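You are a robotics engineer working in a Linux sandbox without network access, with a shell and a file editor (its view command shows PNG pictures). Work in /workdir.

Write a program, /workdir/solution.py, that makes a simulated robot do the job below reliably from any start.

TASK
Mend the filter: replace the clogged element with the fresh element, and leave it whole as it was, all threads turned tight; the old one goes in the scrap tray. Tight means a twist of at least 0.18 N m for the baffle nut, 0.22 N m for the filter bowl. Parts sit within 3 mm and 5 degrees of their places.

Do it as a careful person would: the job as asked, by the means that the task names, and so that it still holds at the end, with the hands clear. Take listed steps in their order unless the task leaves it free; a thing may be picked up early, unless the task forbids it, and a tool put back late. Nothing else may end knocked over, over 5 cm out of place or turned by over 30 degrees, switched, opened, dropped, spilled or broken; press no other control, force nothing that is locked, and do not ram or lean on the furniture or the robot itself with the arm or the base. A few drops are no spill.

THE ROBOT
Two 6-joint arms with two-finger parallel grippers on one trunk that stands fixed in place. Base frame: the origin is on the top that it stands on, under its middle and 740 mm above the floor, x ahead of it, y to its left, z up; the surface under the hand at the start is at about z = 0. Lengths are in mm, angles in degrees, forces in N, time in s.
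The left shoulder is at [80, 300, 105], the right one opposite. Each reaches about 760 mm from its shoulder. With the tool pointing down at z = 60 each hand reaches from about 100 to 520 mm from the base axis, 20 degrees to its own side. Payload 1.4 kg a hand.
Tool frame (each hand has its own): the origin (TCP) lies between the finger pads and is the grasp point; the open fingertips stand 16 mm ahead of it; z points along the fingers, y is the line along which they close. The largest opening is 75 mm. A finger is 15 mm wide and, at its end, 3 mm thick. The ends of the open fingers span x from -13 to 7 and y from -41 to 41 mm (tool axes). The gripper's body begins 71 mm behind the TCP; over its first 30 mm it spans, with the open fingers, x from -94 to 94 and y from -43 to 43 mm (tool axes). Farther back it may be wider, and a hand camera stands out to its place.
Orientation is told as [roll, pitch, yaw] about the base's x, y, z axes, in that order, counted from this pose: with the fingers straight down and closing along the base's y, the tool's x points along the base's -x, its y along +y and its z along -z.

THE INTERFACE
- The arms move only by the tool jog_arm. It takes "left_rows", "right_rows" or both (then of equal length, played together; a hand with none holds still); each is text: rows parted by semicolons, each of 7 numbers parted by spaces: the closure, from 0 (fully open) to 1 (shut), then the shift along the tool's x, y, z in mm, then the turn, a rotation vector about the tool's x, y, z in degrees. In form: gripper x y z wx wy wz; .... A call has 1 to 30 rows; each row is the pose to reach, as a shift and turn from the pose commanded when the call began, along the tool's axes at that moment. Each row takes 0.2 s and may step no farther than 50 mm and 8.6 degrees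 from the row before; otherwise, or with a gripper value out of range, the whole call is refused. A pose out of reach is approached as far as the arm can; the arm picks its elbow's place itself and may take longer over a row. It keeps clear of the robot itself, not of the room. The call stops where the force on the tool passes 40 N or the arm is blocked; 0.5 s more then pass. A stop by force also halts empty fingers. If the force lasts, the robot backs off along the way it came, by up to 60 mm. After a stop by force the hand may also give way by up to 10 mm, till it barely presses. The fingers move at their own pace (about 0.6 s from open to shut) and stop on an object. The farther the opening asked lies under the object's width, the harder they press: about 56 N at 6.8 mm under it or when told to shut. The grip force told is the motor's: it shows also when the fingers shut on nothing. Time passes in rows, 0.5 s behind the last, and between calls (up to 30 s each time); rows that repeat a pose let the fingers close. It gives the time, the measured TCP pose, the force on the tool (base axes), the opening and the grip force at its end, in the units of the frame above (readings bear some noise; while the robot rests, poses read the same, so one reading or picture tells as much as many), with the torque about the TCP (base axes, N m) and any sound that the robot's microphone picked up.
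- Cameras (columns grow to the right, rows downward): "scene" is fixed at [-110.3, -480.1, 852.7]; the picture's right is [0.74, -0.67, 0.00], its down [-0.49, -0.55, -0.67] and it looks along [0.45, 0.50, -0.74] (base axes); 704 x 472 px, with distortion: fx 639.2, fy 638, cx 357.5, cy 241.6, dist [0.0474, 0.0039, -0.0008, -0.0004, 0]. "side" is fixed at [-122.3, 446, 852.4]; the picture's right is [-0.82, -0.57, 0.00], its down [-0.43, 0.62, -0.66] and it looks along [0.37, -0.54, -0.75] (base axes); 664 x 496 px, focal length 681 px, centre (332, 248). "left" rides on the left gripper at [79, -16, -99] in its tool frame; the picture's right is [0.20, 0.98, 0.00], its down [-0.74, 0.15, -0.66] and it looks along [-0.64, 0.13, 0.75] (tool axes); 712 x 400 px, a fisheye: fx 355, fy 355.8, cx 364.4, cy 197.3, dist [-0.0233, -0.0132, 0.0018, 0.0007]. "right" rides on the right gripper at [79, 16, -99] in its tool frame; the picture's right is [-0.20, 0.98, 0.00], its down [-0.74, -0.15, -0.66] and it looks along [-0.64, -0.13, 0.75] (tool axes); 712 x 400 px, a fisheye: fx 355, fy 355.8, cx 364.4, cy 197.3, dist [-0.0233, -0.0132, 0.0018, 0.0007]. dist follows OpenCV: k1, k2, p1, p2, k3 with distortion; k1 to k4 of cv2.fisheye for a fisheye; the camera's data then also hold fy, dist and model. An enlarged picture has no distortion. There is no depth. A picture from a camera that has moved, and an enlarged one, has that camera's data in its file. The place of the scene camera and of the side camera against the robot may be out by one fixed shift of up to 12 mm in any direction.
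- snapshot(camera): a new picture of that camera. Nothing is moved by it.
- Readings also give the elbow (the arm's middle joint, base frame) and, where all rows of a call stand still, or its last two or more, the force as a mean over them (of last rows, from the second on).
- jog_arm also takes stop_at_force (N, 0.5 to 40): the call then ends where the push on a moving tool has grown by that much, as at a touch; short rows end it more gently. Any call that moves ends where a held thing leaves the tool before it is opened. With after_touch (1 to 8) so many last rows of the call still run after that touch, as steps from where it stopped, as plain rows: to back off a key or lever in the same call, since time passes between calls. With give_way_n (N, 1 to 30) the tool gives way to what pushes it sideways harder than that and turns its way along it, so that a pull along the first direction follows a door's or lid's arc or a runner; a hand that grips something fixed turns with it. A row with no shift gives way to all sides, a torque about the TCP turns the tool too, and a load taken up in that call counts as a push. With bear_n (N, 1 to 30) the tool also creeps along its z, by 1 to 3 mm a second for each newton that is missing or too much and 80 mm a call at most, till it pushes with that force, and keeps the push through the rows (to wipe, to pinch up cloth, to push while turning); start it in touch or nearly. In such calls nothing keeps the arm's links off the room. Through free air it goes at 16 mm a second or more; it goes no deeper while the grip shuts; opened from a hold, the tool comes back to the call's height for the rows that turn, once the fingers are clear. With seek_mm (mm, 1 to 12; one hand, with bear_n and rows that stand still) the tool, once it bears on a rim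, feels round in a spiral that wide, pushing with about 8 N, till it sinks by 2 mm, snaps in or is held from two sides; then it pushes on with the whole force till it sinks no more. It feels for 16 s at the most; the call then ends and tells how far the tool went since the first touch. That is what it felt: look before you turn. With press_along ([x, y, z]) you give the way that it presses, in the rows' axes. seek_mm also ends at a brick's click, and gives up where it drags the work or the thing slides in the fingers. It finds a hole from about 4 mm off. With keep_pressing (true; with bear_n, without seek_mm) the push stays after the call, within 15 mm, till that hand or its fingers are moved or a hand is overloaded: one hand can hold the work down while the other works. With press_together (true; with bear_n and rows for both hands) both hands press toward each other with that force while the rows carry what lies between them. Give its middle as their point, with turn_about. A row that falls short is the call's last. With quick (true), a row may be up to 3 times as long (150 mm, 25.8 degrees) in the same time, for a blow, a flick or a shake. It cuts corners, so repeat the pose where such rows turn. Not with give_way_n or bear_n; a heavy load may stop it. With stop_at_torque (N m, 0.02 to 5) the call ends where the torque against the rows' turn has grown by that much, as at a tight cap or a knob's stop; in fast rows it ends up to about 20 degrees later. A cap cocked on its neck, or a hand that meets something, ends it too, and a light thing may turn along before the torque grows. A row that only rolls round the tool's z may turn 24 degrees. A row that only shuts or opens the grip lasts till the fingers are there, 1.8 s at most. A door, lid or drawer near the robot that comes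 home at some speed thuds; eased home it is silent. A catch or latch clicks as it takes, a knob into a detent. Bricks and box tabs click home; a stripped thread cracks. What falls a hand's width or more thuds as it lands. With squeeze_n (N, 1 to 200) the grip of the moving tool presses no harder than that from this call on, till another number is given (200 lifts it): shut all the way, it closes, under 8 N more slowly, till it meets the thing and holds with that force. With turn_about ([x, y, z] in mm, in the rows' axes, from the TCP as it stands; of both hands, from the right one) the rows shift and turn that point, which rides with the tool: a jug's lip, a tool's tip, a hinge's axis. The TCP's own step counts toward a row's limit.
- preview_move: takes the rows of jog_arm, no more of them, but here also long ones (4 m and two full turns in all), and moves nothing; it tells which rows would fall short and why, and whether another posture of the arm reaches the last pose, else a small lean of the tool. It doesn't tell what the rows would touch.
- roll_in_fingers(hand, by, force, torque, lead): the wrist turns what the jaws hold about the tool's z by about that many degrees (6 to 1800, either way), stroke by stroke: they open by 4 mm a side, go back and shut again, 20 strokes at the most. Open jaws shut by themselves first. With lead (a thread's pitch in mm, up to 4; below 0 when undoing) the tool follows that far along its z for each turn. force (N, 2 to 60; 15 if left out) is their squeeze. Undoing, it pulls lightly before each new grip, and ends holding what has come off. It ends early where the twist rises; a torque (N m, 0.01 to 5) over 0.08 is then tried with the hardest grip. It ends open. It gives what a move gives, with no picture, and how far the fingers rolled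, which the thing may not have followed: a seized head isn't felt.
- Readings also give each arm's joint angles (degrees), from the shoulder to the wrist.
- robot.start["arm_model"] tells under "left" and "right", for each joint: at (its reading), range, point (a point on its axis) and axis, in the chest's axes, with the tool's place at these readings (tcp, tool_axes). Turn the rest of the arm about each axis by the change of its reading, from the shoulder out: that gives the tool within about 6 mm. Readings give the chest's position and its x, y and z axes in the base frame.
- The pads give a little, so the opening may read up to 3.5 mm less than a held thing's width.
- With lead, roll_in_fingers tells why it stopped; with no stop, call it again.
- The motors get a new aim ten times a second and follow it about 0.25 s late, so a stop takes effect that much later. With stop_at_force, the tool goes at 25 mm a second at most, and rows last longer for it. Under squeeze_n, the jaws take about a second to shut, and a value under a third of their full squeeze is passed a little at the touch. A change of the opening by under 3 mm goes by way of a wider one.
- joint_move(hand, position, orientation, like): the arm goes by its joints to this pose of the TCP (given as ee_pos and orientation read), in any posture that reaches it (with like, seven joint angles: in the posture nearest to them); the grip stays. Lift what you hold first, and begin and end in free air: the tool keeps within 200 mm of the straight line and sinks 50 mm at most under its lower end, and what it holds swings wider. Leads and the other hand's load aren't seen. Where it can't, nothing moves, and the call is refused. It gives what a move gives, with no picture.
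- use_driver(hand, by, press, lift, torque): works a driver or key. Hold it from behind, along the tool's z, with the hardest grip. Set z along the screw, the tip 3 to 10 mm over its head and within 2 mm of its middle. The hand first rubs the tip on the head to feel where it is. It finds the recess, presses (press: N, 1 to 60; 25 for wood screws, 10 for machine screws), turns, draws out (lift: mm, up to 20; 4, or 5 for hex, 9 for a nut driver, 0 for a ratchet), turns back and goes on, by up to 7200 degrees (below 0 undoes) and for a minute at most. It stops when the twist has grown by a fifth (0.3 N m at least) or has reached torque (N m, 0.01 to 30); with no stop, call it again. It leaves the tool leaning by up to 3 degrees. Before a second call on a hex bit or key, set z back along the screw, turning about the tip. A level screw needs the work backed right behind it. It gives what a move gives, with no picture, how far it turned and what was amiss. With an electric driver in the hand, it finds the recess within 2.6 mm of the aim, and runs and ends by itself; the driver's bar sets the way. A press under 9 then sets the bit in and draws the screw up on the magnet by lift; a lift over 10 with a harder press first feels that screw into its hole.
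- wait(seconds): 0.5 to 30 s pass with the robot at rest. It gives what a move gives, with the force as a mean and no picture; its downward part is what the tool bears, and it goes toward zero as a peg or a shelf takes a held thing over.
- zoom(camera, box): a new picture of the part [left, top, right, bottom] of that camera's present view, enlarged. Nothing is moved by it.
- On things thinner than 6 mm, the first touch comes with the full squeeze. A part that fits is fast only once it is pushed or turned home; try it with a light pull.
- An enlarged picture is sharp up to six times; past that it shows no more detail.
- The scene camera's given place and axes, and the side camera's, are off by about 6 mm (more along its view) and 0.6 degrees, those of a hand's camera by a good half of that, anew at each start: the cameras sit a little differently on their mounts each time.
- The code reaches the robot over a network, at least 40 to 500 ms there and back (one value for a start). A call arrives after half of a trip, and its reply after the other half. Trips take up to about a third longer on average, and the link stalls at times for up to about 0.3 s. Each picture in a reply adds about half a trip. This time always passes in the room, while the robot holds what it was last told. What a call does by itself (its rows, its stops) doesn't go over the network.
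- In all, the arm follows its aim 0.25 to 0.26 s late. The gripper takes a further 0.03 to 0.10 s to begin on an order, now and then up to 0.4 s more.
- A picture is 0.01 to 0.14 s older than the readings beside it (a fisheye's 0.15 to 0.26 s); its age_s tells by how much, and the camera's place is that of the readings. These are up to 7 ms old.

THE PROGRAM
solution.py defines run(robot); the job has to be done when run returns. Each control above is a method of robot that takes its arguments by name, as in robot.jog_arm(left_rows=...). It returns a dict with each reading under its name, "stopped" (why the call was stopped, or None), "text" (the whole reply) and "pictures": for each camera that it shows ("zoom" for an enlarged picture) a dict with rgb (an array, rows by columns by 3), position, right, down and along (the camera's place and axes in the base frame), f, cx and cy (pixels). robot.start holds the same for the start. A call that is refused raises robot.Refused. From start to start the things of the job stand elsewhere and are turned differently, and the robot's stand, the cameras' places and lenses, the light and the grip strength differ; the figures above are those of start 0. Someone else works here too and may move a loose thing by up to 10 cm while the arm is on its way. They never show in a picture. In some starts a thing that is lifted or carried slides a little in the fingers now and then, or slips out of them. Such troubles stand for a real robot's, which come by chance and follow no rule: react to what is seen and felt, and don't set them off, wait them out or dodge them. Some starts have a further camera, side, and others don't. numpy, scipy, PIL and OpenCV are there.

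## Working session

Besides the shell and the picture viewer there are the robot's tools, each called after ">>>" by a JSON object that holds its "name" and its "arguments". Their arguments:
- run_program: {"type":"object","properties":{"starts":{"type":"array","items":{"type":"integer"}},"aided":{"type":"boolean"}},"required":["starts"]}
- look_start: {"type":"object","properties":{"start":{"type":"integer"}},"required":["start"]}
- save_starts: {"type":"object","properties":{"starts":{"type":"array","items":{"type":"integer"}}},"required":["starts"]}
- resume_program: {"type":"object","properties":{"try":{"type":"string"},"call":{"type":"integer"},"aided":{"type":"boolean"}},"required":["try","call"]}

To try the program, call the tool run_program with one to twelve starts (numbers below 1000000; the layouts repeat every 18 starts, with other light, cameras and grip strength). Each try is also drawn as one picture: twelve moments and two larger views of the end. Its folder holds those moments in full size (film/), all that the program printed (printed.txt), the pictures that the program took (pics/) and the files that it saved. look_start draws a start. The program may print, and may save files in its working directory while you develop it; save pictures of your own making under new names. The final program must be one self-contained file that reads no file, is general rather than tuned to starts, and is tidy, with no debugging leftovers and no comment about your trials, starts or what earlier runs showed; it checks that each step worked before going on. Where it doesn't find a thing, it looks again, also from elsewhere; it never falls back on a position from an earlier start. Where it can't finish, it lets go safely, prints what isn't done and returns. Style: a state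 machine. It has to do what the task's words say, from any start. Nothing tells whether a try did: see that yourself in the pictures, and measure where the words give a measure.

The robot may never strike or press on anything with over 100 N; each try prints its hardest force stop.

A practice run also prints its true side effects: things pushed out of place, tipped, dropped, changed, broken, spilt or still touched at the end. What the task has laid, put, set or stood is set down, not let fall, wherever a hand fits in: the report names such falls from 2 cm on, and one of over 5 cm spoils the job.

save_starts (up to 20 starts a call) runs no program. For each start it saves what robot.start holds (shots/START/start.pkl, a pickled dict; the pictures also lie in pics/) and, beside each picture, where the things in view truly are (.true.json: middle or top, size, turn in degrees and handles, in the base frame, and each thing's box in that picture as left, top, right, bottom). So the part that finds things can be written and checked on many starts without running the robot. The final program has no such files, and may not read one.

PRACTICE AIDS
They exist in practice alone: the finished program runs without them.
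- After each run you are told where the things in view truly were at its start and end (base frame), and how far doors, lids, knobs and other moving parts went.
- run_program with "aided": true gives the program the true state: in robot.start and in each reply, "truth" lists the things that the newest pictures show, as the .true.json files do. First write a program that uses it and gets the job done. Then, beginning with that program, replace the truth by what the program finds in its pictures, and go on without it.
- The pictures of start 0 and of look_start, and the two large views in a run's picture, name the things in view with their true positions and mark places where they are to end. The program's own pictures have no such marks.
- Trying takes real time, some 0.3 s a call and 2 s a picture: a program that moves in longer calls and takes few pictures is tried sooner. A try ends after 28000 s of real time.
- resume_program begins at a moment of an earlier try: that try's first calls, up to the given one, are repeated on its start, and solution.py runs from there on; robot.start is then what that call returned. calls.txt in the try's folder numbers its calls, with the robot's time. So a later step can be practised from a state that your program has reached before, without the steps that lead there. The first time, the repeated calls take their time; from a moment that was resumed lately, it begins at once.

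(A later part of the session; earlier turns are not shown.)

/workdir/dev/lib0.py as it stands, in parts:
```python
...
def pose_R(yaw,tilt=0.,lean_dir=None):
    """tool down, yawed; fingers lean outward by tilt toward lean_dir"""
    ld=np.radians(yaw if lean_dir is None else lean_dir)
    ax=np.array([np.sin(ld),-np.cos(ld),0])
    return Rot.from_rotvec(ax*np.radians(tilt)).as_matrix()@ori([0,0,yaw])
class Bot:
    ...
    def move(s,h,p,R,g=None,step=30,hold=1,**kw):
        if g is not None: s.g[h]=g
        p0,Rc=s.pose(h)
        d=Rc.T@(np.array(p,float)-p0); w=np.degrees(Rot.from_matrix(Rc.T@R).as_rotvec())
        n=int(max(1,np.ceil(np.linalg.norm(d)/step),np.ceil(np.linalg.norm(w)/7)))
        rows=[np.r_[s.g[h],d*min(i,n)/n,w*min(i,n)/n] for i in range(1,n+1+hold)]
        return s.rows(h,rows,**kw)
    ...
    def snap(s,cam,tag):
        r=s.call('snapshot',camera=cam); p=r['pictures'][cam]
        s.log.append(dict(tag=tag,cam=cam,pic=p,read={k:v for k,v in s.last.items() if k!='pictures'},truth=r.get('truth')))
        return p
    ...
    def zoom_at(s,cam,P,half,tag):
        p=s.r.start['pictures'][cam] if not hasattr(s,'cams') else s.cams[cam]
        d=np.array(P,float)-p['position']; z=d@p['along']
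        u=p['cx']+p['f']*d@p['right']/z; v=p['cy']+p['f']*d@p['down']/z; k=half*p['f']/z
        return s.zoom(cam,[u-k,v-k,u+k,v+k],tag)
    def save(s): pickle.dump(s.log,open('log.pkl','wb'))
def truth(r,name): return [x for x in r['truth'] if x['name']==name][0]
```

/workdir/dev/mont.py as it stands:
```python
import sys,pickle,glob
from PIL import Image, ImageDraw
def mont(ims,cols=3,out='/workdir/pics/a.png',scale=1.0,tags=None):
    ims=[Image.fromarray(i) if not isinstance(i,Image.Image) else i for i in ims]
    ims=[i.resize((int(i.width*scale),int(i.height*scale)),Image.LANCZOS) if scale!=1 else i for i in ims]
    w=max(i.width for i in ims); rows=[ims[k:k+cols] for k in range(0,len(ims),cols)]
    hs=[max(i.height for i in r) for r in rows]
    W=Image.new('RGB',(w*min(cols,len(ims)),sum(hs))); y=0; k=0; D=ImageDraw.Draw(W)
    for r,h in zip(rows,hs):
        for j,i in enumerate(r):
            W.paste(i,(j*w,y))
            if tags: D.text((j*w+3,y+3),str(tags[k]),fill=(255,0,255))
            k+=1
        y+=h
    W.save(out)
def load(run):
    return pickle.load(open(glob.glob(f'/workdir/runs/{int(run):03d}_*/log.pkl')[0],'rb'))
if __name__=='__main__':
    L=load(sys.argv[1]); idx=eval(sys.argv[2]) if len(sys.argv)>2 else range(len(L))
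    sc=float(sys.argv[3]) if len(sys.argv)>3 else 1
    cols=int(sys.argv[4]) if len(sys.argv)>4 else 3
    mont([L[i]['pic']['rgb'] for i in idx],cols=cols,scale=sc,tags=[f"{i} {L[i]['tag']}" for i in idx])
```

View /workdir/pics/a.png

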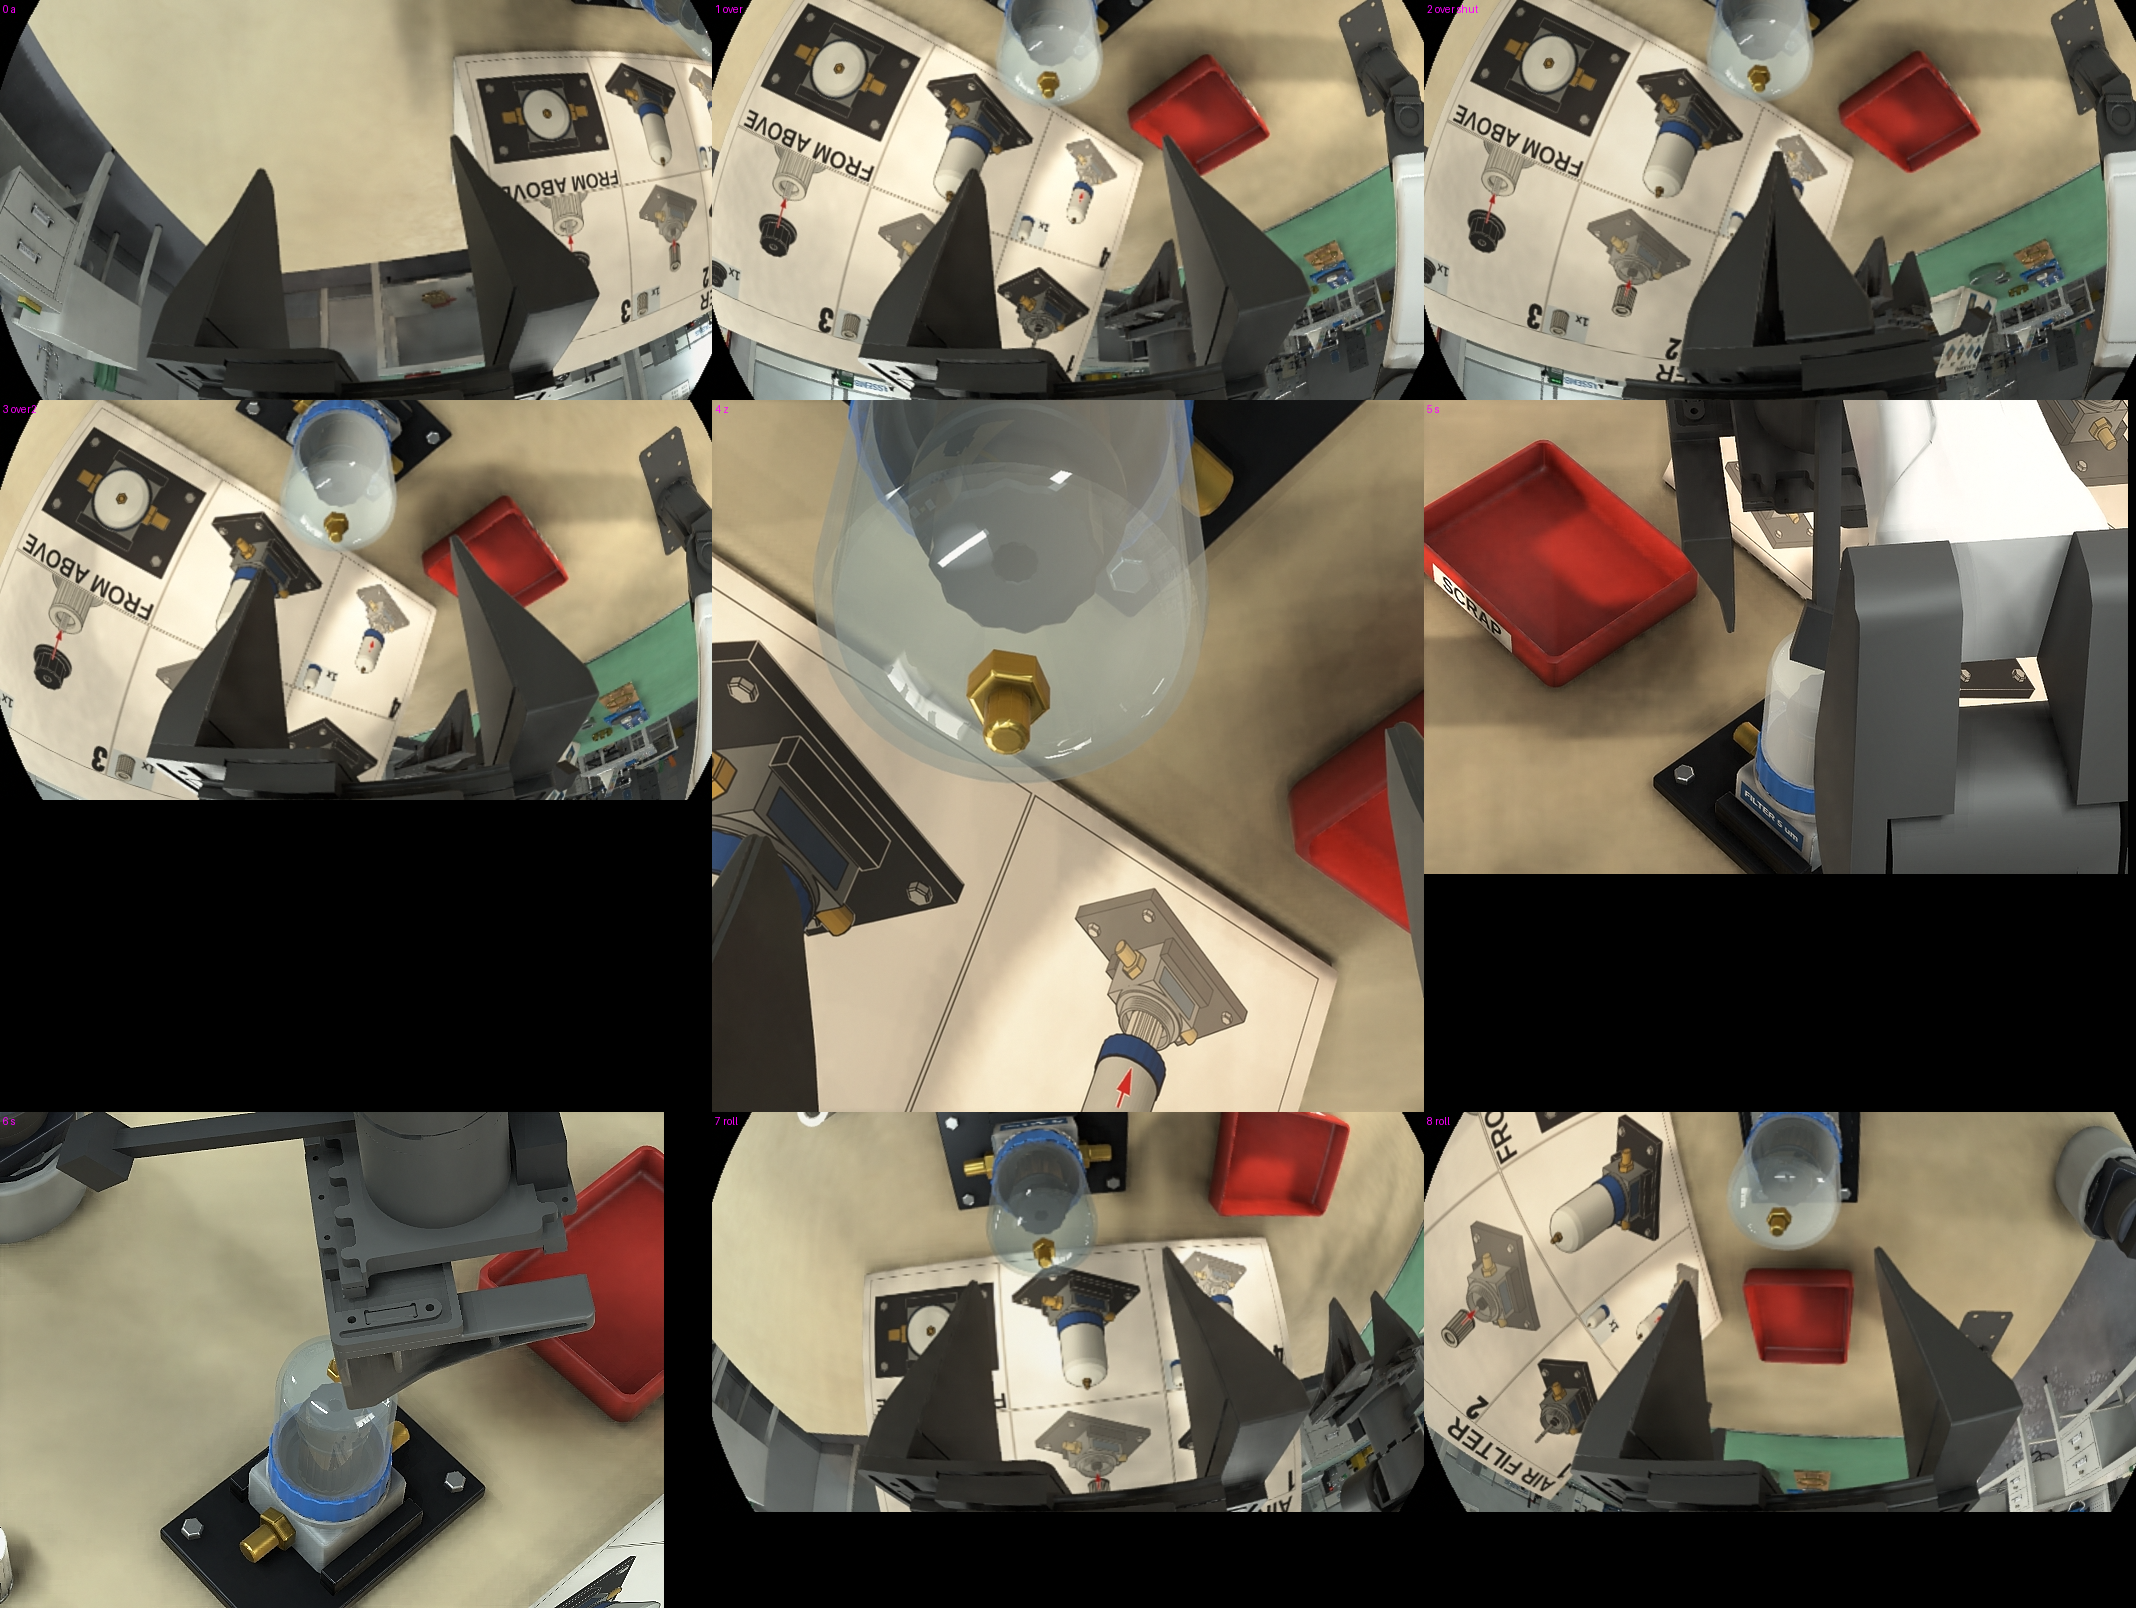

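```bash
cd /workdir; cat > dev/e2.py <<'EOF'
def run(robot):
    b=Bot(robot)
    F=np.array(truth(robot.start,'filter bowl')['centre']); F[2]=0
    for c in ('scene','side'):
        if c in robot.start['pictures']:
            b.zoom_at(c,F+[0,0,55],85,c)
    b.save()
EOF
cat dev/lib0.py dev/e2.py > solution.py
```

```text
(no output)
```

>>> {"name": "run_program", "arguments": {"starts": [1,2,6,8,11,13], "aided": true}}

```text
start 1: the program ran to its end; ended at 0 s after 2 calls; force stops 0; side effects: none; picture: runs/004_start1/film.png
truly, at the start (base frame, mm): fresh element middle [399.0, -196.0, 20.0], turned -103.0 degrees; baffle nut middle [280.0, -110.0, 99.0], turned -90.0 degrees; filter bowl middle [280.0, -110.0, 99.0], turned -90.0 degrees; clogged element middle [280.0, -110.0, 70.0], turned -90.0 degrees; scrap tray top [290.0, 110.0, 4.0], turned -90.0 degrees; scrap tray middle [290.0, 110.0, 13.0], turned -90.0 degrees; leaflet middle [621.0, -136.0, 133.0], turned -86.0 degrees
truly, at the end (base frame, mm): fresh element middle [399.0, -196.0, 20.0], turned -103.0 degrees; baffle nut middle [280.0, -110.0, 99.0], turned -90.0 degrees; filter bowl middle [280.0, -110.0, 99.0], turned -90.0 degrees; clogged element middle [280.0, -110.0, 70.0], turned -90.0 degrees; scrap tray top [290.0, 110.0, 4.0], turned -90.0 degrees; scrap tray middle [290.0, 110.0, 13.0], turned -90.0 degrees; leaflet middle [621.0, -136.0, 133.0], turned -86.0 degrees

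start 2: the program ran to its end; ended at 1 s after 2 calls; force stops 0; side effects: none; picture: runs/004_start2/film.png
truly, at the start (base frame, mm): fresh element middle [59.0, -68.0, 20.0], turned 98.0 degrees; baffle nut middle [180.0, -10.0, 99.0], turned -90.0 degrees; filter bowl middle [180.0, -10.0, 99.0], turned -90.0 degrees; clogged element middle [180.0, -10.0, 70.0], turned -90.0 degrees; scrap tray top [190.0, 210.0, 4.0], turned -90.0 degrees; scrap tray middle [190.0, 210.0, 13.0], turned -90.0 degrees; leaflet middle [391.0, 44.0, 133.0], turned -85.0 degrees
truly, at the end (base frame, mm): fresh element middle [59.0, -68.0, 20.0], turned 98.0 degrees; baffle nut middle [180.0, -10.0, 99.0], turned -90.0 degrees; filter bowl middle [180.0, -10.0, 99.0], turned -90.0 degrees; clogged element middle [180.0, -10.0, 70.0], turned -90.0 degrees; scrap tray top [190.0, 210.0, 4.0], turned -90.0 degrees; scrap tray middle [190.0, 210.0, 13.0], turned -90.0 degrees; leaflet middle [391.0, 44.0, 133.0], turned -85.0 degrees

start 6: the program ran to its end; ended at 1 s after 2 calls; force stops 0; side effects: none; picture: runs/004_start6/film.png
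truly, at the start (base frame, mm): fresh element middle [366.0, -116.0, 20.0], turned 38.0 degrees; baffle nut middle [280.0, -10.0, 99.0], turned -90.0 degrees; filter bowl middle [280.0, -10.0, 99.0], turned -90.0 degrees; clogged element middle [280.0, -10.0, 70.0], turned -90.0 degrees; scrap tray top [290.0, 210.0, 4.0], turned -90.0 degrees; scrap tray middle [290.0, 210.0, 13.0], turned -90.0 degrees; leaflet middle [583.0, -7.0, 133.0], turned -82.0 degrees
truly, at the end (base frame, mm): fresh element middle [366.0, -116.0, 20.0], turned 38.0 degrees; baffle nut middle [280.0, -10.0, 99.0], turned -90.0 degrees; filter bowl middle [280.0, -10.0, 99.0], turned -90.0 degrees; clogged element middle [280.0, -10.0, 70.0], turned -90.0 degrees; scrap tray top [290.0, 210.0, 4.0], turned -90.0 degrees; scrap tray middle [290.0, 210.0, 13.0], turned -90.0 degrees; leaflet middle [583.0, -7.0, 133.0], turned -82.0 degrees

start 8: the program ran to its end; ended at 1 s after 2 calls; force stops 0; side effects: none; picture: runs/004_start8/film.png
truly, at the start (base frame, mm): fresh element middle [224.0, -116.0, 20.0], turned 2.0 degrees; baffle nut middle [280.0, -10.0, 99.0], turned -90.0 degrees; filter bowl middle [280.0, -10.0, 99.0], turned -90.0 degrees; clogged element middle [280.0, -10.0, 70.0], turned -90.0 degrees; scrap tray top [290.0, 210.0, 4.0], turned -90.0 degrees; scrap tray middle [290.0, 210.0, 13.0], turned -90.0 degrees; leaflet middle [529.0, 96.0, 133.0], turned -72.0 degrees
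truly, at the end (base frame, mm): fresh element middle [224.0, -116.0, 20.0], turned 2.0 degrees; baffle nut middle [280.0, -10.0, 99.0], turned -90.0 degrees; filter bowl middle [280.0, -10.0, 99.0], turned -90.0 degrees; clogged element middle [280.0, -10.0, 70.0], turned -90.0 degrees; scrap tray top [290.0, 210.0, 4.0], turned -90.0 degrees; scrap tray middle [290.0, 210.0, 13.0], turned -90.0 degrees; leaflet middle [529.0, 96.0, 133.0], turned -72.0 degrees

start 11: the program ran to its end; ended at 1 s after 2 calls; force stops 0; side effects: none; picture: runs/004_start11/film.png
truly, at the start (base frame, mm): fresh element middle [146.0, -235.0, 20.0], turned -163.0 degrees; baffle nut middle [180.0, -60.0, 99.0], turned -90.0 degrees; filter bowl middle [180.0, -60.0, 99.0], turned -90.0 degrees; clogged element middle [180.0, -60.0, 70.0], turned -90.0 degrees; scrap tray top [190.0, 160.0, 4.0], turned -90.0 degrees; leaflet middle [455.0, -118.0, 133.0], turned -85.0 degrees; scrap tray middle [190.0, 160.0, 13.0], turned -90.0 degrees
truly, at the end (base frame, mm): fresh element middle [146.0, -235.0, 20.0], turned -163.0 degrees; baffle nut middle [180.0, -60.0, 99.0], turned -90.0 degrees; filter bowl middle [180.0, -60.0, 99.0], turned -90.0 degrees; clogged element middle [180.0, -60.0, 70.0], turned -90.0 degrees; scrap tray top [190.0, 160.0, 4.0], turned -90.0 degrees; leaflet middle [455.0, -118.0, 133.0], turned -85.0 degrees; scrap tray middle [190.0, 160.0, 13.0], turned -90.0 degrees

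start 13: the program ran to its end; ended at 1 s after 2 calls; force stops 0; side effects: none; picture: runs/004_start13/film.png
truly, at the start (base frame, mm): fresh element middle [163.0, -80.0, 20.0], turned 19.0 degrees; baffle nut middle [280.0, -110.0, 99.0], turned -90.0 degrees; filter bowl middle [280.0, -110.0, 99.0], turned -90.0 degrees; clogged element middle [280.0, -110.0, 70.0], turned -90.0 degrees; scrap tray top [290.0, 110.0, 4.0], turned -90.0 degrees; scrap tray middle [290.0, 110.0, 13.0], turned -90.0 degrees; leaflet middle [626.0, -180.0, 133.0], turned -84.0 degrees
truly, at the end (base frame, mm): fresh element middle [163.0, -80.0, 20.0], turned 19.0 degrees; baffle nut middle [280.0, -110.0, 99.0], turned -90.0 degrees; filter bowl middle [280.0, -110.0, 99.0], turned -90.0 degrees; clogged element middle [280.0, -110.0, 70.0], turned -90.0 degrees; scrap tray top [290.0, 110.0, 4.0], turned -90.0 degrees; scrap tray middle [290.0, 110.0, 13.0], turned -90.0 degrees; leaflet middle [626.0, -180.0, 133.0], turned -84.0 degrees
```

```bash
cd /workdir/dev; cat > t2.py <<'EOF'
from mont import *
P=[]
for s in (2,11,8,13):
    L=pickle.load(open(f'/workdir/runs/004_start{s}/log.pkl','rb'))
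    P+=[l['pic'] for l in L]
mont([P[i]['rgb'] for i in (0,1,2,4)],cols=2)
import numpy as np
def bp(p,u,v,z):
    d=p['along']+p['right']*(u-p['cx'])/p['f']+p['down']*(v-p['cy'])/p['f']
    return p['position']+d*(z-p['position'][2])/d[2]
import json
p=json.load(open('/workdir/runs/002_start3/pics/001_zoom.json')); p={k:np.array(v) for k,v in p.items()}
C=[bp(p,*uv,8) for uv in [(111,212),(355,440),(518,316)]]; c=(C[0]+C[2])/2
print([ (x-c).round(1) for x in C], c)
print([ (bp(p,*uv,12)-c).round(1) for uv in [(150,210),(358,399),(480,304)]])
EOF
python3 t2.py
```

```text
[array([-43.3,  69.9,   0. ]), array([-44. , -67.5,   0. ]), array([ 43.3, -69.9,   0. ])] [287.69275495 -37.29129445   8.        ]
[array([-32.9,  58.4,   4. ]), array([-32.5, -57.2,   4. ]), array([ 33.8, -57.9,   4. ])]
```

View /workdir/pics/a.png

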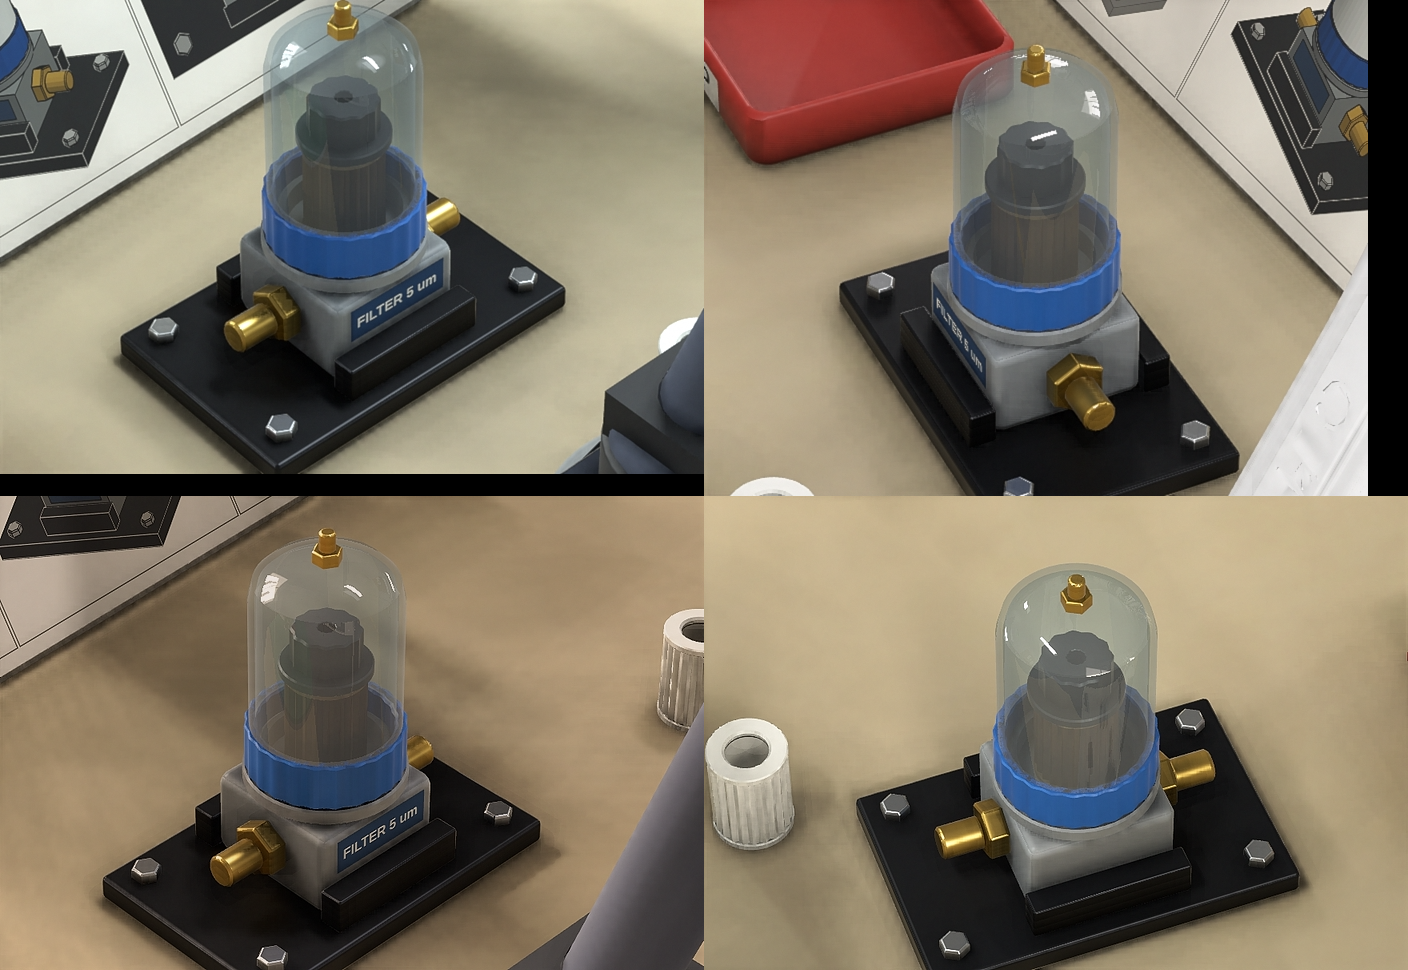

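```bash
cd /workdir/dev
cat > vis.py <<'EOF'
import numpy as np, cv2, pickle, json, glob
from scipy.spatial.transform import Rotation as Rot
from scipy.optimize import least_squares
from scipy.ndimage import map_coordinates
class Cam:
    def __init__(s,p):
        s.rgb=np.ascontiguousarray(p['rgb']); s.h,s.w=s.rgb.shape[:2]
        U,_,V=np.linalg.svd(np.array([p['right'],p['down'],p['along']],float).T); s.R=U@V
        s.t=np.array(p['position'],float); s.f=np.array([p['f'],p.get('fy',p['f'])]); s.c=np.array([p['cx'],p['cy']])
        s.model=p.get('model'); s.k=np.array(p['dist'],float) if 'dist' in p else None
    def pix(s,Q):
        if s.model=='fisheye':
            r=np.maximum(np.hypot(Q[...,0],Q[...,1]),1e-9); th=np.arctan2(r,Q[...,2]); t2=th*th; k=s.k
            xy=Q[...,:2]*(th*(1+t2*(k[0]+t2*(k[1]+t2*(k[2]+t2*k[3]))))/r)[...,None]
        else:
            xy=Q[...,:2]/np.maximum(Q[...,2:],1e-3)
            if s.k is not None:
                x,y=xy[...,0],xy[...,1]; r2=x*x+y*y; k=s.k; g=1+r2*(k[0]+r2*(k[1]+r2*k[4]))
                xy=np.stack([x*g+2*k[2]*x*y+k[3]*(r2+2*x*x),y*g+k[2]*(r2+2*y*y)+2*k[3]*x*y],-1)
        return xy*s.f+s.c
    def project(s,P,R=None,t=None):
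        return s.pix((np.asarray(P,float)-(s.t if t is None else t))@(s.R if R is None else R))
    def ray(s,uv):
        uv=np.asarray(uv,float).reshape(-1,1,2); K=np.array([[s.f[0],0,s.c[0]],[0,s.f[1],s.c[1]],[0,0,1]])
        if s.model=='fisheye': xy=cv2.fisheye.undistortPoints(uv,K,s.k)
        else: xy=cv2.undistortPoints(uv,K,s.k)
        d=np.c_[xy[:,0],np.ones(len(xy))]; d/=np.linalg.norm(d,axis=1)[:,None]
        return d@s.R.T
    def on_z(s,uv,z):
        d=s.ray(uv); return s.t+d*((z-s.t[2])/d[:,2])[:,None]
EOF
cat > t3.py <<'EOF'
from vis import *
def lp(s,i): return pickle.load(open(f'/workdir/runs/004_start{s}/log.pkl','rb'))[i]['pic']
from PIL import Image
def lj(n):
    p=json.load(open(f'/workdir/runs/002_start3/pics/{n}_zoom.json')); p['rgb']=np.array(Image.open(f'/workdir/runs/002_start3/pics/{n}_zoom.png').convert('RGB')); return p
V=[(Cam(lp(2,0)),(180,-10),{'++':(162,328),'-+':(281,425),'--':(523,276),'tip':(342,5)}),
(Cam(lp(2,1)),(180,-10),{'-+':(177,282),'+-':(492,432),'--':(314,486),'tip':(332,49)}),
(Cam(lp(11,0)),(180,-60),{'++':(146,373),'-+':(272,461),'--':(498,315),'tip':(327,38)}),
(Cam(lp(8,0)),(280,-10),{'--':(191,308),'+-':(251,447),'++':(555,355),'-+':(486,224),'tip':(372,84)}),
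(Cam(lj('001')),(280,-10),{'-+':(150,210),'--':(358,399),'+-':(480,304),'tip':(340,36)}),
(Cam(lj('006')),(280,-10),{'--':(136,393),'++':(523,325),'tip':(354,144)})]
def pts(x):
    d={a+b:np.array([x[0]*(1 if a=='+' else -1),x[1]*(1 if b=='+' else -1),x[2]]) for a in '+-' for b in '+-'}
    d['tip']=np.array([0,0,147.]); return d
def res(x):
    P=pts(x); r=[]
    for i,(c,F,o) in enumerate(V):
        y=x[3+6*i:9+6*i]; R=Rot.from_rotvec(y[:3]).as_matrix()@c.R; t=c.t-np.r_[F,0]+y[3:]
        for k,uv in o.items(): r+=list(c.project(P[k],R,t)-uv)
        r+=list(y[:3]/0.01)+list(y[3:]/10)
    return np.array(r)
r=least_squares(res,np.r_[33,58,12,np.zeros(36)],x_scale='jac'); print(r.x[:3],r.fun.round(1))
for i,(c,F,o) in enumerate(V):
    y=r.x[3+6*i:9+6*i]; c.R=Rot.from_rotvec(y[:3]).as_matrix()@c.R; c.t=c.t-np.r_[F,0]+y[3:]
pickle.dump([v[0] for v in V],open('geo_views.pkl','wb'))
EOF
python3 t3.py; python3 -c "
import pickle
L=pickle.load(open('/workdir/runs/003_start3/log.pkl','rb'))
for i in (3,4): print({k:v for k,v in L[i]['pic'].items() if k!='rgb'},L[i]['pic']['rgb'].shape)"
```

```text
[33.24093306 58.29109353 13.92225128] [ 0.5 -0.3 -0.2  0.2 -0.1  0.3 -0.2 -0.1  0.4  0.4 -0.6  0.2 -0.  -0.6
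  0.2 -0.1 -0.6 -1.   0.1  1.3  0.4 -0.3  0.3 -0.3  0.3  0.1 -0.5  0.2
 -0.4 -0.4  0.3  0.   0.3  0.2 -0.1  0.2 -0.2 -0.3 -0.8 -0.4 -0.2  0.3
 -0.   1.1 -0.1 -0.5 -0.2 -0.1 -0.3 -0.3  0.6 -0.1 -0.3  0.2  1.2 -0.5
  0.9 -0.  -0.  -0.2 -0.1  0.3 -0.1 -0.5  0.2  0.3  1.7  0.1  0.8 -0.4
  0.9 -0.4 -0.3  0.2  0.1 -0.3  0.2  0.1  0.3  0.6  0.6  0.3 -0.1  0.8]
{'position': array([213.6, -73. , 262.6]), 'right': array([-0.6609,  0.75  ,  0.0263]), 'down': array([0.5088, 0.4221, 0.7503]), 'along': array([ 0.5517,  0.5092, -0.6605]), 'f': 355.0, 'cx': 364.4, 'cy': 197.3, 'fy': 355.8, 'dist': array([-0.0233, -0.0132,  0.0018,  0.0007]), 'model': 'fisheye', 'age_s': 0.221} (400, 712, 3)
{'position': array([213.6, -73. , 262.6]), 'right': array([-0.6609,  0.75  ,  0.0263]), 'down': array([0.5088, 0.4221, 0.7503]), 'along': array([ 0.5517,  0.5092, -0.6605]), 'f': 1146.5, 'cx': 387.6, 'cy': 530.3, 'age_s': 0.209} (712, 712, 3)
```

```bash
cd /workdir/dev; cat > ov.py <<'EOF'
from vis import *
from mont import mont
def circ(r,z,c=(0,0),n=72):
    a=np.linspace(0,2*np.pi,n+1); return np.c_[c[0]+r*np.cos(a),c[1]+r*np.sin(a),np.full(n+1,z)]
def circy(r,y,z):
    c=circ(r,0); return np.c_[c[:,0],np.full(len(c),y),c[:,1]+z]
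def rect(x0,x1,y0,y1,z):
    c=np.array([[x0,y0,z],[x1,y0,z],[x1,y1,z],[x0,y1,z],[x0,y0,z]],float)
    return np.concatenate([np.linspace(c[i],c[i+1],12) for i in range(4)])
def draw(c,curves,up=2,crop=None):
    im=cv2.resize(c.rgb,None,fx=up,fy=up,interpolation=cv2.INTER_CUBIC)
    im=(255*(im/255.)**0.7).astype(np.uint8)
    for P in curves:
        uv=(c.project(P)+0.5)*up-0.5
        cv2.polylines(im,[np.round(uv*16).astype(np.int32)],False,(255,0,255),1,cv2.LINE_AA,4)
    if crop: im=im[crop[1]*up:crop[3]*up,crop[0]*up:crop[2]*up]
    return im
if __name__=='__main__':
    V=pickle.load(open('geo_views.pkl','rb'))
    C=[rect(-45,45,-70,70,10),rect(-45,45,-70,70,0),rect(-28,28,-28,28,44),rect(28,36,-30,30,24),rect(-36,-28,-30,30,24),circ(29.5,50),circ(29.5,66),circ(28,46),circ(27,112),
       circy(6,53,28),circy(6,-53,28),circ(17,90),circ(14,108),circ(2.5,147)]+[circ(5,14,(a*33,b*58)) for a in(1,-1) for b in (1,-1)]
    mont([draw(V[0],C,crop=(110,0,580,474)),draw(V[1],C,crop=(120,30,560,496))],cols=2)
EOF
python3 ov.py
```

```text
(no output)
```

View /workdir/pics/a.png

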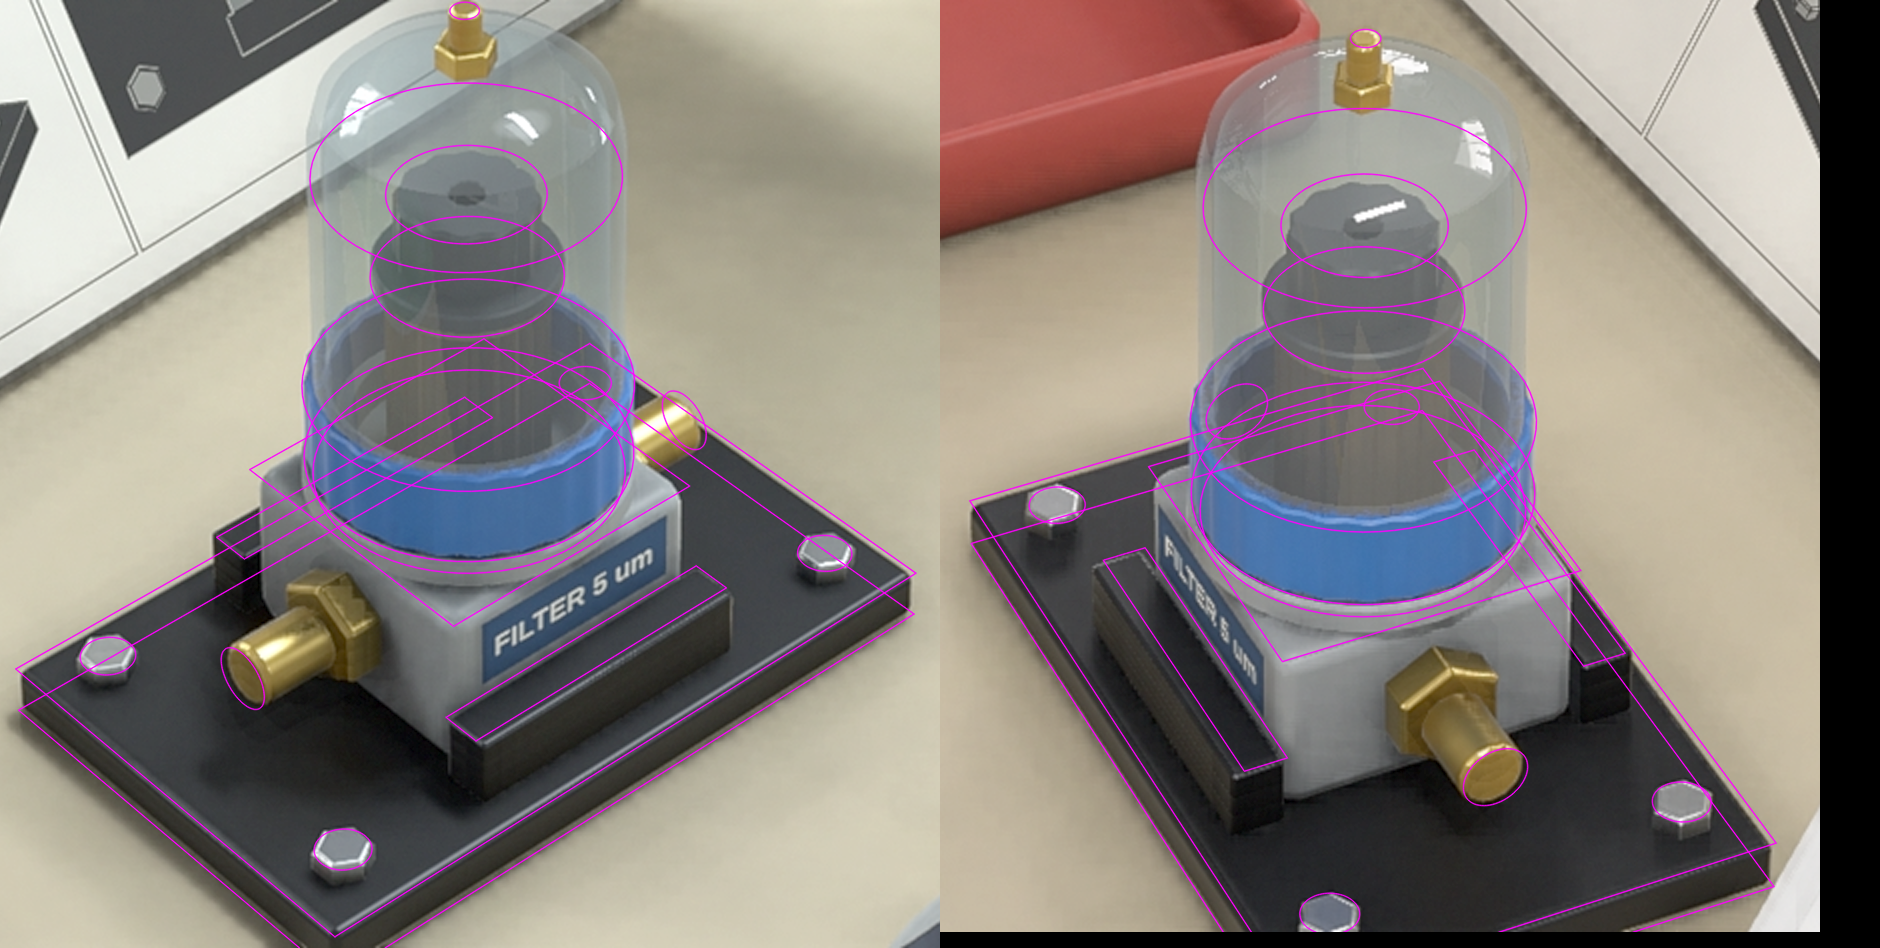

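```bash
cd /workdir/dev; cat > fit.py <<'EOF'
from vis import *
Z=np.array([0,0,1.])
DARK,BRIGHT,BLUE=0,1,2
def unit(v): return v/np.maximum(np.linalg.norm(v,axis=-1,keepdims=True),1e-9)
def channels(rgb,s=0.7):
    f=cv2.GaussianBlur(rgb.astype(np.float32),(0,0),s)
    l=np.sqrt(f.mean(2)/255)
    blue=(f[...,2]-f[...,0])/(f.sum(2)/3+40)
    return np.stack([-l,l,0.6*np.clip(blue,0.05,0.6)])
def rowsof(P,T,N,ch):
    P=np.atleast_2d(P); n=len(P)
    return np.c_[P,np.broadcast_to(T,(n,3)),np.broadcast_to(N,(n,3)),np.full(n,ch)]
def seg(a,b,N,ch,step=3.):
    a=np.array(a,float); b=np.array(b,float); n=max(2,int(np.linalg.norm(b-a)/step))
    return rowsof(a+(b-a)*((np.arange(n)+.5)/n)[:,None],unit(b-a),N,ch)
def rim(r,z,ch,eye,side,c=(0,0),step=2.5,inward=False):
    n=max(12,int(2*np.pi*r/step)); a=(np.arange(n)+.5)*2*np.pi/n; u=np.c_[np.cos(a),np.sin(a),np.zeros(n)]
    P=r*u+[c[0],c[1],z]; facing=((eye-P)*u).sum(1)>0
    E=rowsof(P,np.cross(Z,u),-u if inward else u,ch)
    return E if side=='all' else E[facing==(side=='near')]
def flanks(r,z0,z1,ch,eye,step=2.5):
    d=np.hypot(*eye[:2])
    if d<=r*1.05: return np.zeros((0,10))
    out=[]
    for s in (1,-1):
        a=np.arctan2(eye[1],eye[0])+s*np.arccos(r/d); u=np.array([np.cos(a),np.sin(a),0])
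        out.append(seg(r*u+z0*Z,r*u+z1*Z,u,ch,step))
    return np.concatenate(out)
PL=(45,70)
def base_edges(eye):
    E=[]
    for ax in (0,1):
        for s in (1,-1):
            n=np.zeros(3); n[ax]=s; t=np.zeros(3); t[1-ax]=PL[1-ax]-3
            v=unit(np.array([(eye@n)-PL[ax],eye[2]-5])); 
            m=np.array([v[1],-v[0]])
            zc=1.5 if v[0]>0 else 8.5
            c=n*(PL[ax]-1.5+1.5*m[0])+Z*(zc+1.5*m[1])
            E.append(seg(c-t,c+t,n,DARK))
    for a in (1,-1):
        for b in (1,-1): E.append(rim(4.8,14,BRIGHT,eye,'all',(33*a,58*b)))
    return np.concatenate(E)
def ring_edges(eye,z=50):
    return np.concatenate([rim(29.3,z+.3,BLUE,eye,'near'),flanks(29.3,z+1,z+17,BLUE,eye)])
def solid(Q,top=147,rad=28.3):
    x,y,z=np.abs(Q[...,0]),np.abs(Q[...,1]),Q[...,2]; r=np.hypot(x,y)
    return ((x<29)&(y<29)&(z<45))|((x<37.5)&(y<31)&(z<25))|((np.hypot(x,z-28)<7.5)&(y<54))|((np.hypot(x,z-28)<11)&(y<36))|((r<rad)&(z<top))
def visible(E,eye,solidf):
    P=E[:,:3]; d=unit(eye-P); s=np.arange(2,150,2.)
    return ~solidf(P[:,None]+d[:,None]*s[None,:,None]).any(1)
def normals(cam,E,R,t):
    uv=cam.project(E[:,:3],R,t); tg=unit(cam.project(E[:,:3]+.2*E[:,3:6],R,t)-uv)
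    n=np.c_[tg[:,1],-tg[:,0]]; o=cam.project(E[:,:3]+.2*E[:,6:9],R,t)-uv
    return uv,n*np.sign((n*o).sum(1))[:,None]
def inview(cam,uv,m=3):
    ok=(uv[:,0]>m)&(uv[:,1]>m)&(uv[:,0]<cam.w-1-m)&(uv[:,1]<cam.h-1-m)
    if cam.model=='fisheye': ok&=np.linalg.norm(uv-cam.c,axis=1)<335
    return ok
def search(C,ch,uv,n,L):
    s=np.arange(-L-1,L+1.01,0.5); tg=np.c_[-n[:,1],n[:,0]]
    prof=0
    for k in (-1,0,1):
        q=uv[:,None]+n[:,None]*s[None,:,None]+k*tg[:,None]
        prof=prof+map_coordinates(C,[np.broadcast_to(ch[:,None],q.shape[:2]),q[...,1],q[...,0]],order=1,mode='nearest')/3
    g=prof[:,:-2]-prof[:,2:]; s=s[1:-1]
    k=np.clip((g*np.exp(-.5*(s/(1.2*L))**2)).argmax(1),1,len(s)-2); i=np.arange(len(g))
    a,b,c=g[i,k-1],g[i,k],g[i,k+1]
    off=s[k]+0.5*np.clip(0.5*(a-c)/np.minimum(a-2*b+c,-1e-6),-1,1)
    return off,b
def coarse(cam,E,R,t,span=50,step=2):
    C=channels(cam.rgb,2.0); gy,gx=np.gradient(C,axis=(1,2))
    uv,n=normals(cam,E,R,t); ch=E[:,9].astype(int)
    d=np.arange(-span,span+1,step); D=np.stack(np.meshgrid(d,d),-1).reshape(-1,2)
    q=np.round(uv[None]+D[:,None]).astype(int); ok=(q[...,0]>=0)&(q[...,1]>=0)&(q[...,0]<cam.w)&(q[...,1]<cam.h)
    x=np.clip(q[...,0],0,cam.w-1); y=np.clip(q[...,1],0,cam.h-1)
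    g=-(gx[ch,y,x]*n[:,0]+gy[ch,y,x]*n[:,1])
    sc=(np.clip(g,-.03,.03)*ok).sum(1); k=sc.argmax()
    return D[k],sc[k]
def fit_cam(cam,model,R,t,span=50,prior=(10,3.),Ls=(10,6,4,3,2,2)):
    """R,t camera pose in the filter frame"""
    if span:
        E=model(t); E=E[inview(cam,cam.project(E[:,:3],R,t),-span)]
        D,sc=coarse(cam,E,R,t,span); m=np.median(cam.project(E[:,:3],R,t),0)
        a,b=cam.ray([m,m+D])@cam.R@R.T
        R=Rot.from_rotvec(np.cross(b,a)).as_matrix()@R
    C=channels(cam.rgb); R1,t1=R,t
    x=np.zeros(6)
    def pose(x): return Rot.from_rotvec(np.radians(x[3:])).as_matrix()@R1,t1+x[:3]
    for L in Ls:
        R,t=pose(x); E=model(t); uv,n=normals(cam,E,R,t); ok=inview(cam,uv); E,uv,n=E[ok],uv[ok],n[ok]
        off,g=search(C,E[:,9].astype(int),uv,n,L); w=np.clip(g/0.03,0,1); tgt=uv+n*off[:,None]
        def res(x): return ((cam.project(E[:,:3],*pose(x))-tgt)*n).sum(1)
        for it in range(4):
            r=res(x); J=np.stack([(res(x+e*1e-3)-r)/1e-3 for e in np.eye(6)],1)
            W=w/(1+(r/max(0.5,L/4))**2)**2/max(1.,L/4)**2
            Pm=np.diag([prior[0]**-2]*3+[prior[1]**-2]*3)
            H=J.T@(J*W[:,None])+Pm; x=x-np.linalg.solve(H,J.T@(W*r)+Pm@x)
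    R,t=pose(x); r=res(x); good=(np.abs(r)<1)&(g>0.015)
    return R,t,dict(n=len(r),good=good.mean(),rms=np.sqrt((r[good]**2).mean()),H=H,uv=tgt,ok=good,E=E,r=r,n2=n)
def whole(eye):
    E=np.concatenate([base_edges(eye),ring_edges(eye)])
    return E[visible(E,eye,solid)]
def show(cam,info,up=2,crop=None):
    im=cv2.resize(cam.rgb,None,fx=up,fy=up,interpolation=cv2.INTER_CUBIC); im=(255*(im/255.)**0.7).astype(np.uint8)
    for p,o,r,n in zip(info['uv'],info['ok'],info['r'],info['n2']):
        q=(p+r*n+.5)*up-.5
        cv2.circle(im,tuple(np.round(q*16).astype(int)),16,(0,255,0) if o else (255,0,0),-1,cv2.LINE_AA,4)
    if crop: im=im[crop[1]*up:crop[3]*up,crop[0]*up:crop[2]*up]
    return im
EOF
cat > e3.py <<'EOF'
def run(robot):
    b=Bot(robot); h='right'
    F=np.array(truth(robot.start,'filter bowl')['centre']); F[2]=0
    az=np.degrees(np.arctan2(F[1]+300,F[0]-60)); u=np.array([np.cos(np.radians(az)),np.sin(np.radians(az)),0])
    b.move(h,[280,-280,200],pose_R(0,10))
    for off,z,tilt,dy in [(-50,180,5,0),(-50,180,5,-40),(-50,180,5,-80),(-50,180,5,-40),(-50,180,5,0),(-50,180,5,40),(-50,180,5,80),(-50,180,5,0),(-80,160,0,0),(-80,120,0,0),(-100,100,0,0),(-100,100,10,0),(-100,100,-10,0),(-80,180,3,0),(0,175,6,-70),(0,175,6,70)]:
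        b.move(h,F+u*off+[0,0,z],pose_R(az+dy,tilt,az)); b.show(h)
        b.snap(h,f'{off} {z} {tilt} {dy}')
    b.save()
EOF
cat lib0.py e3.py > ../solution.py
```

```text
(no output)
```

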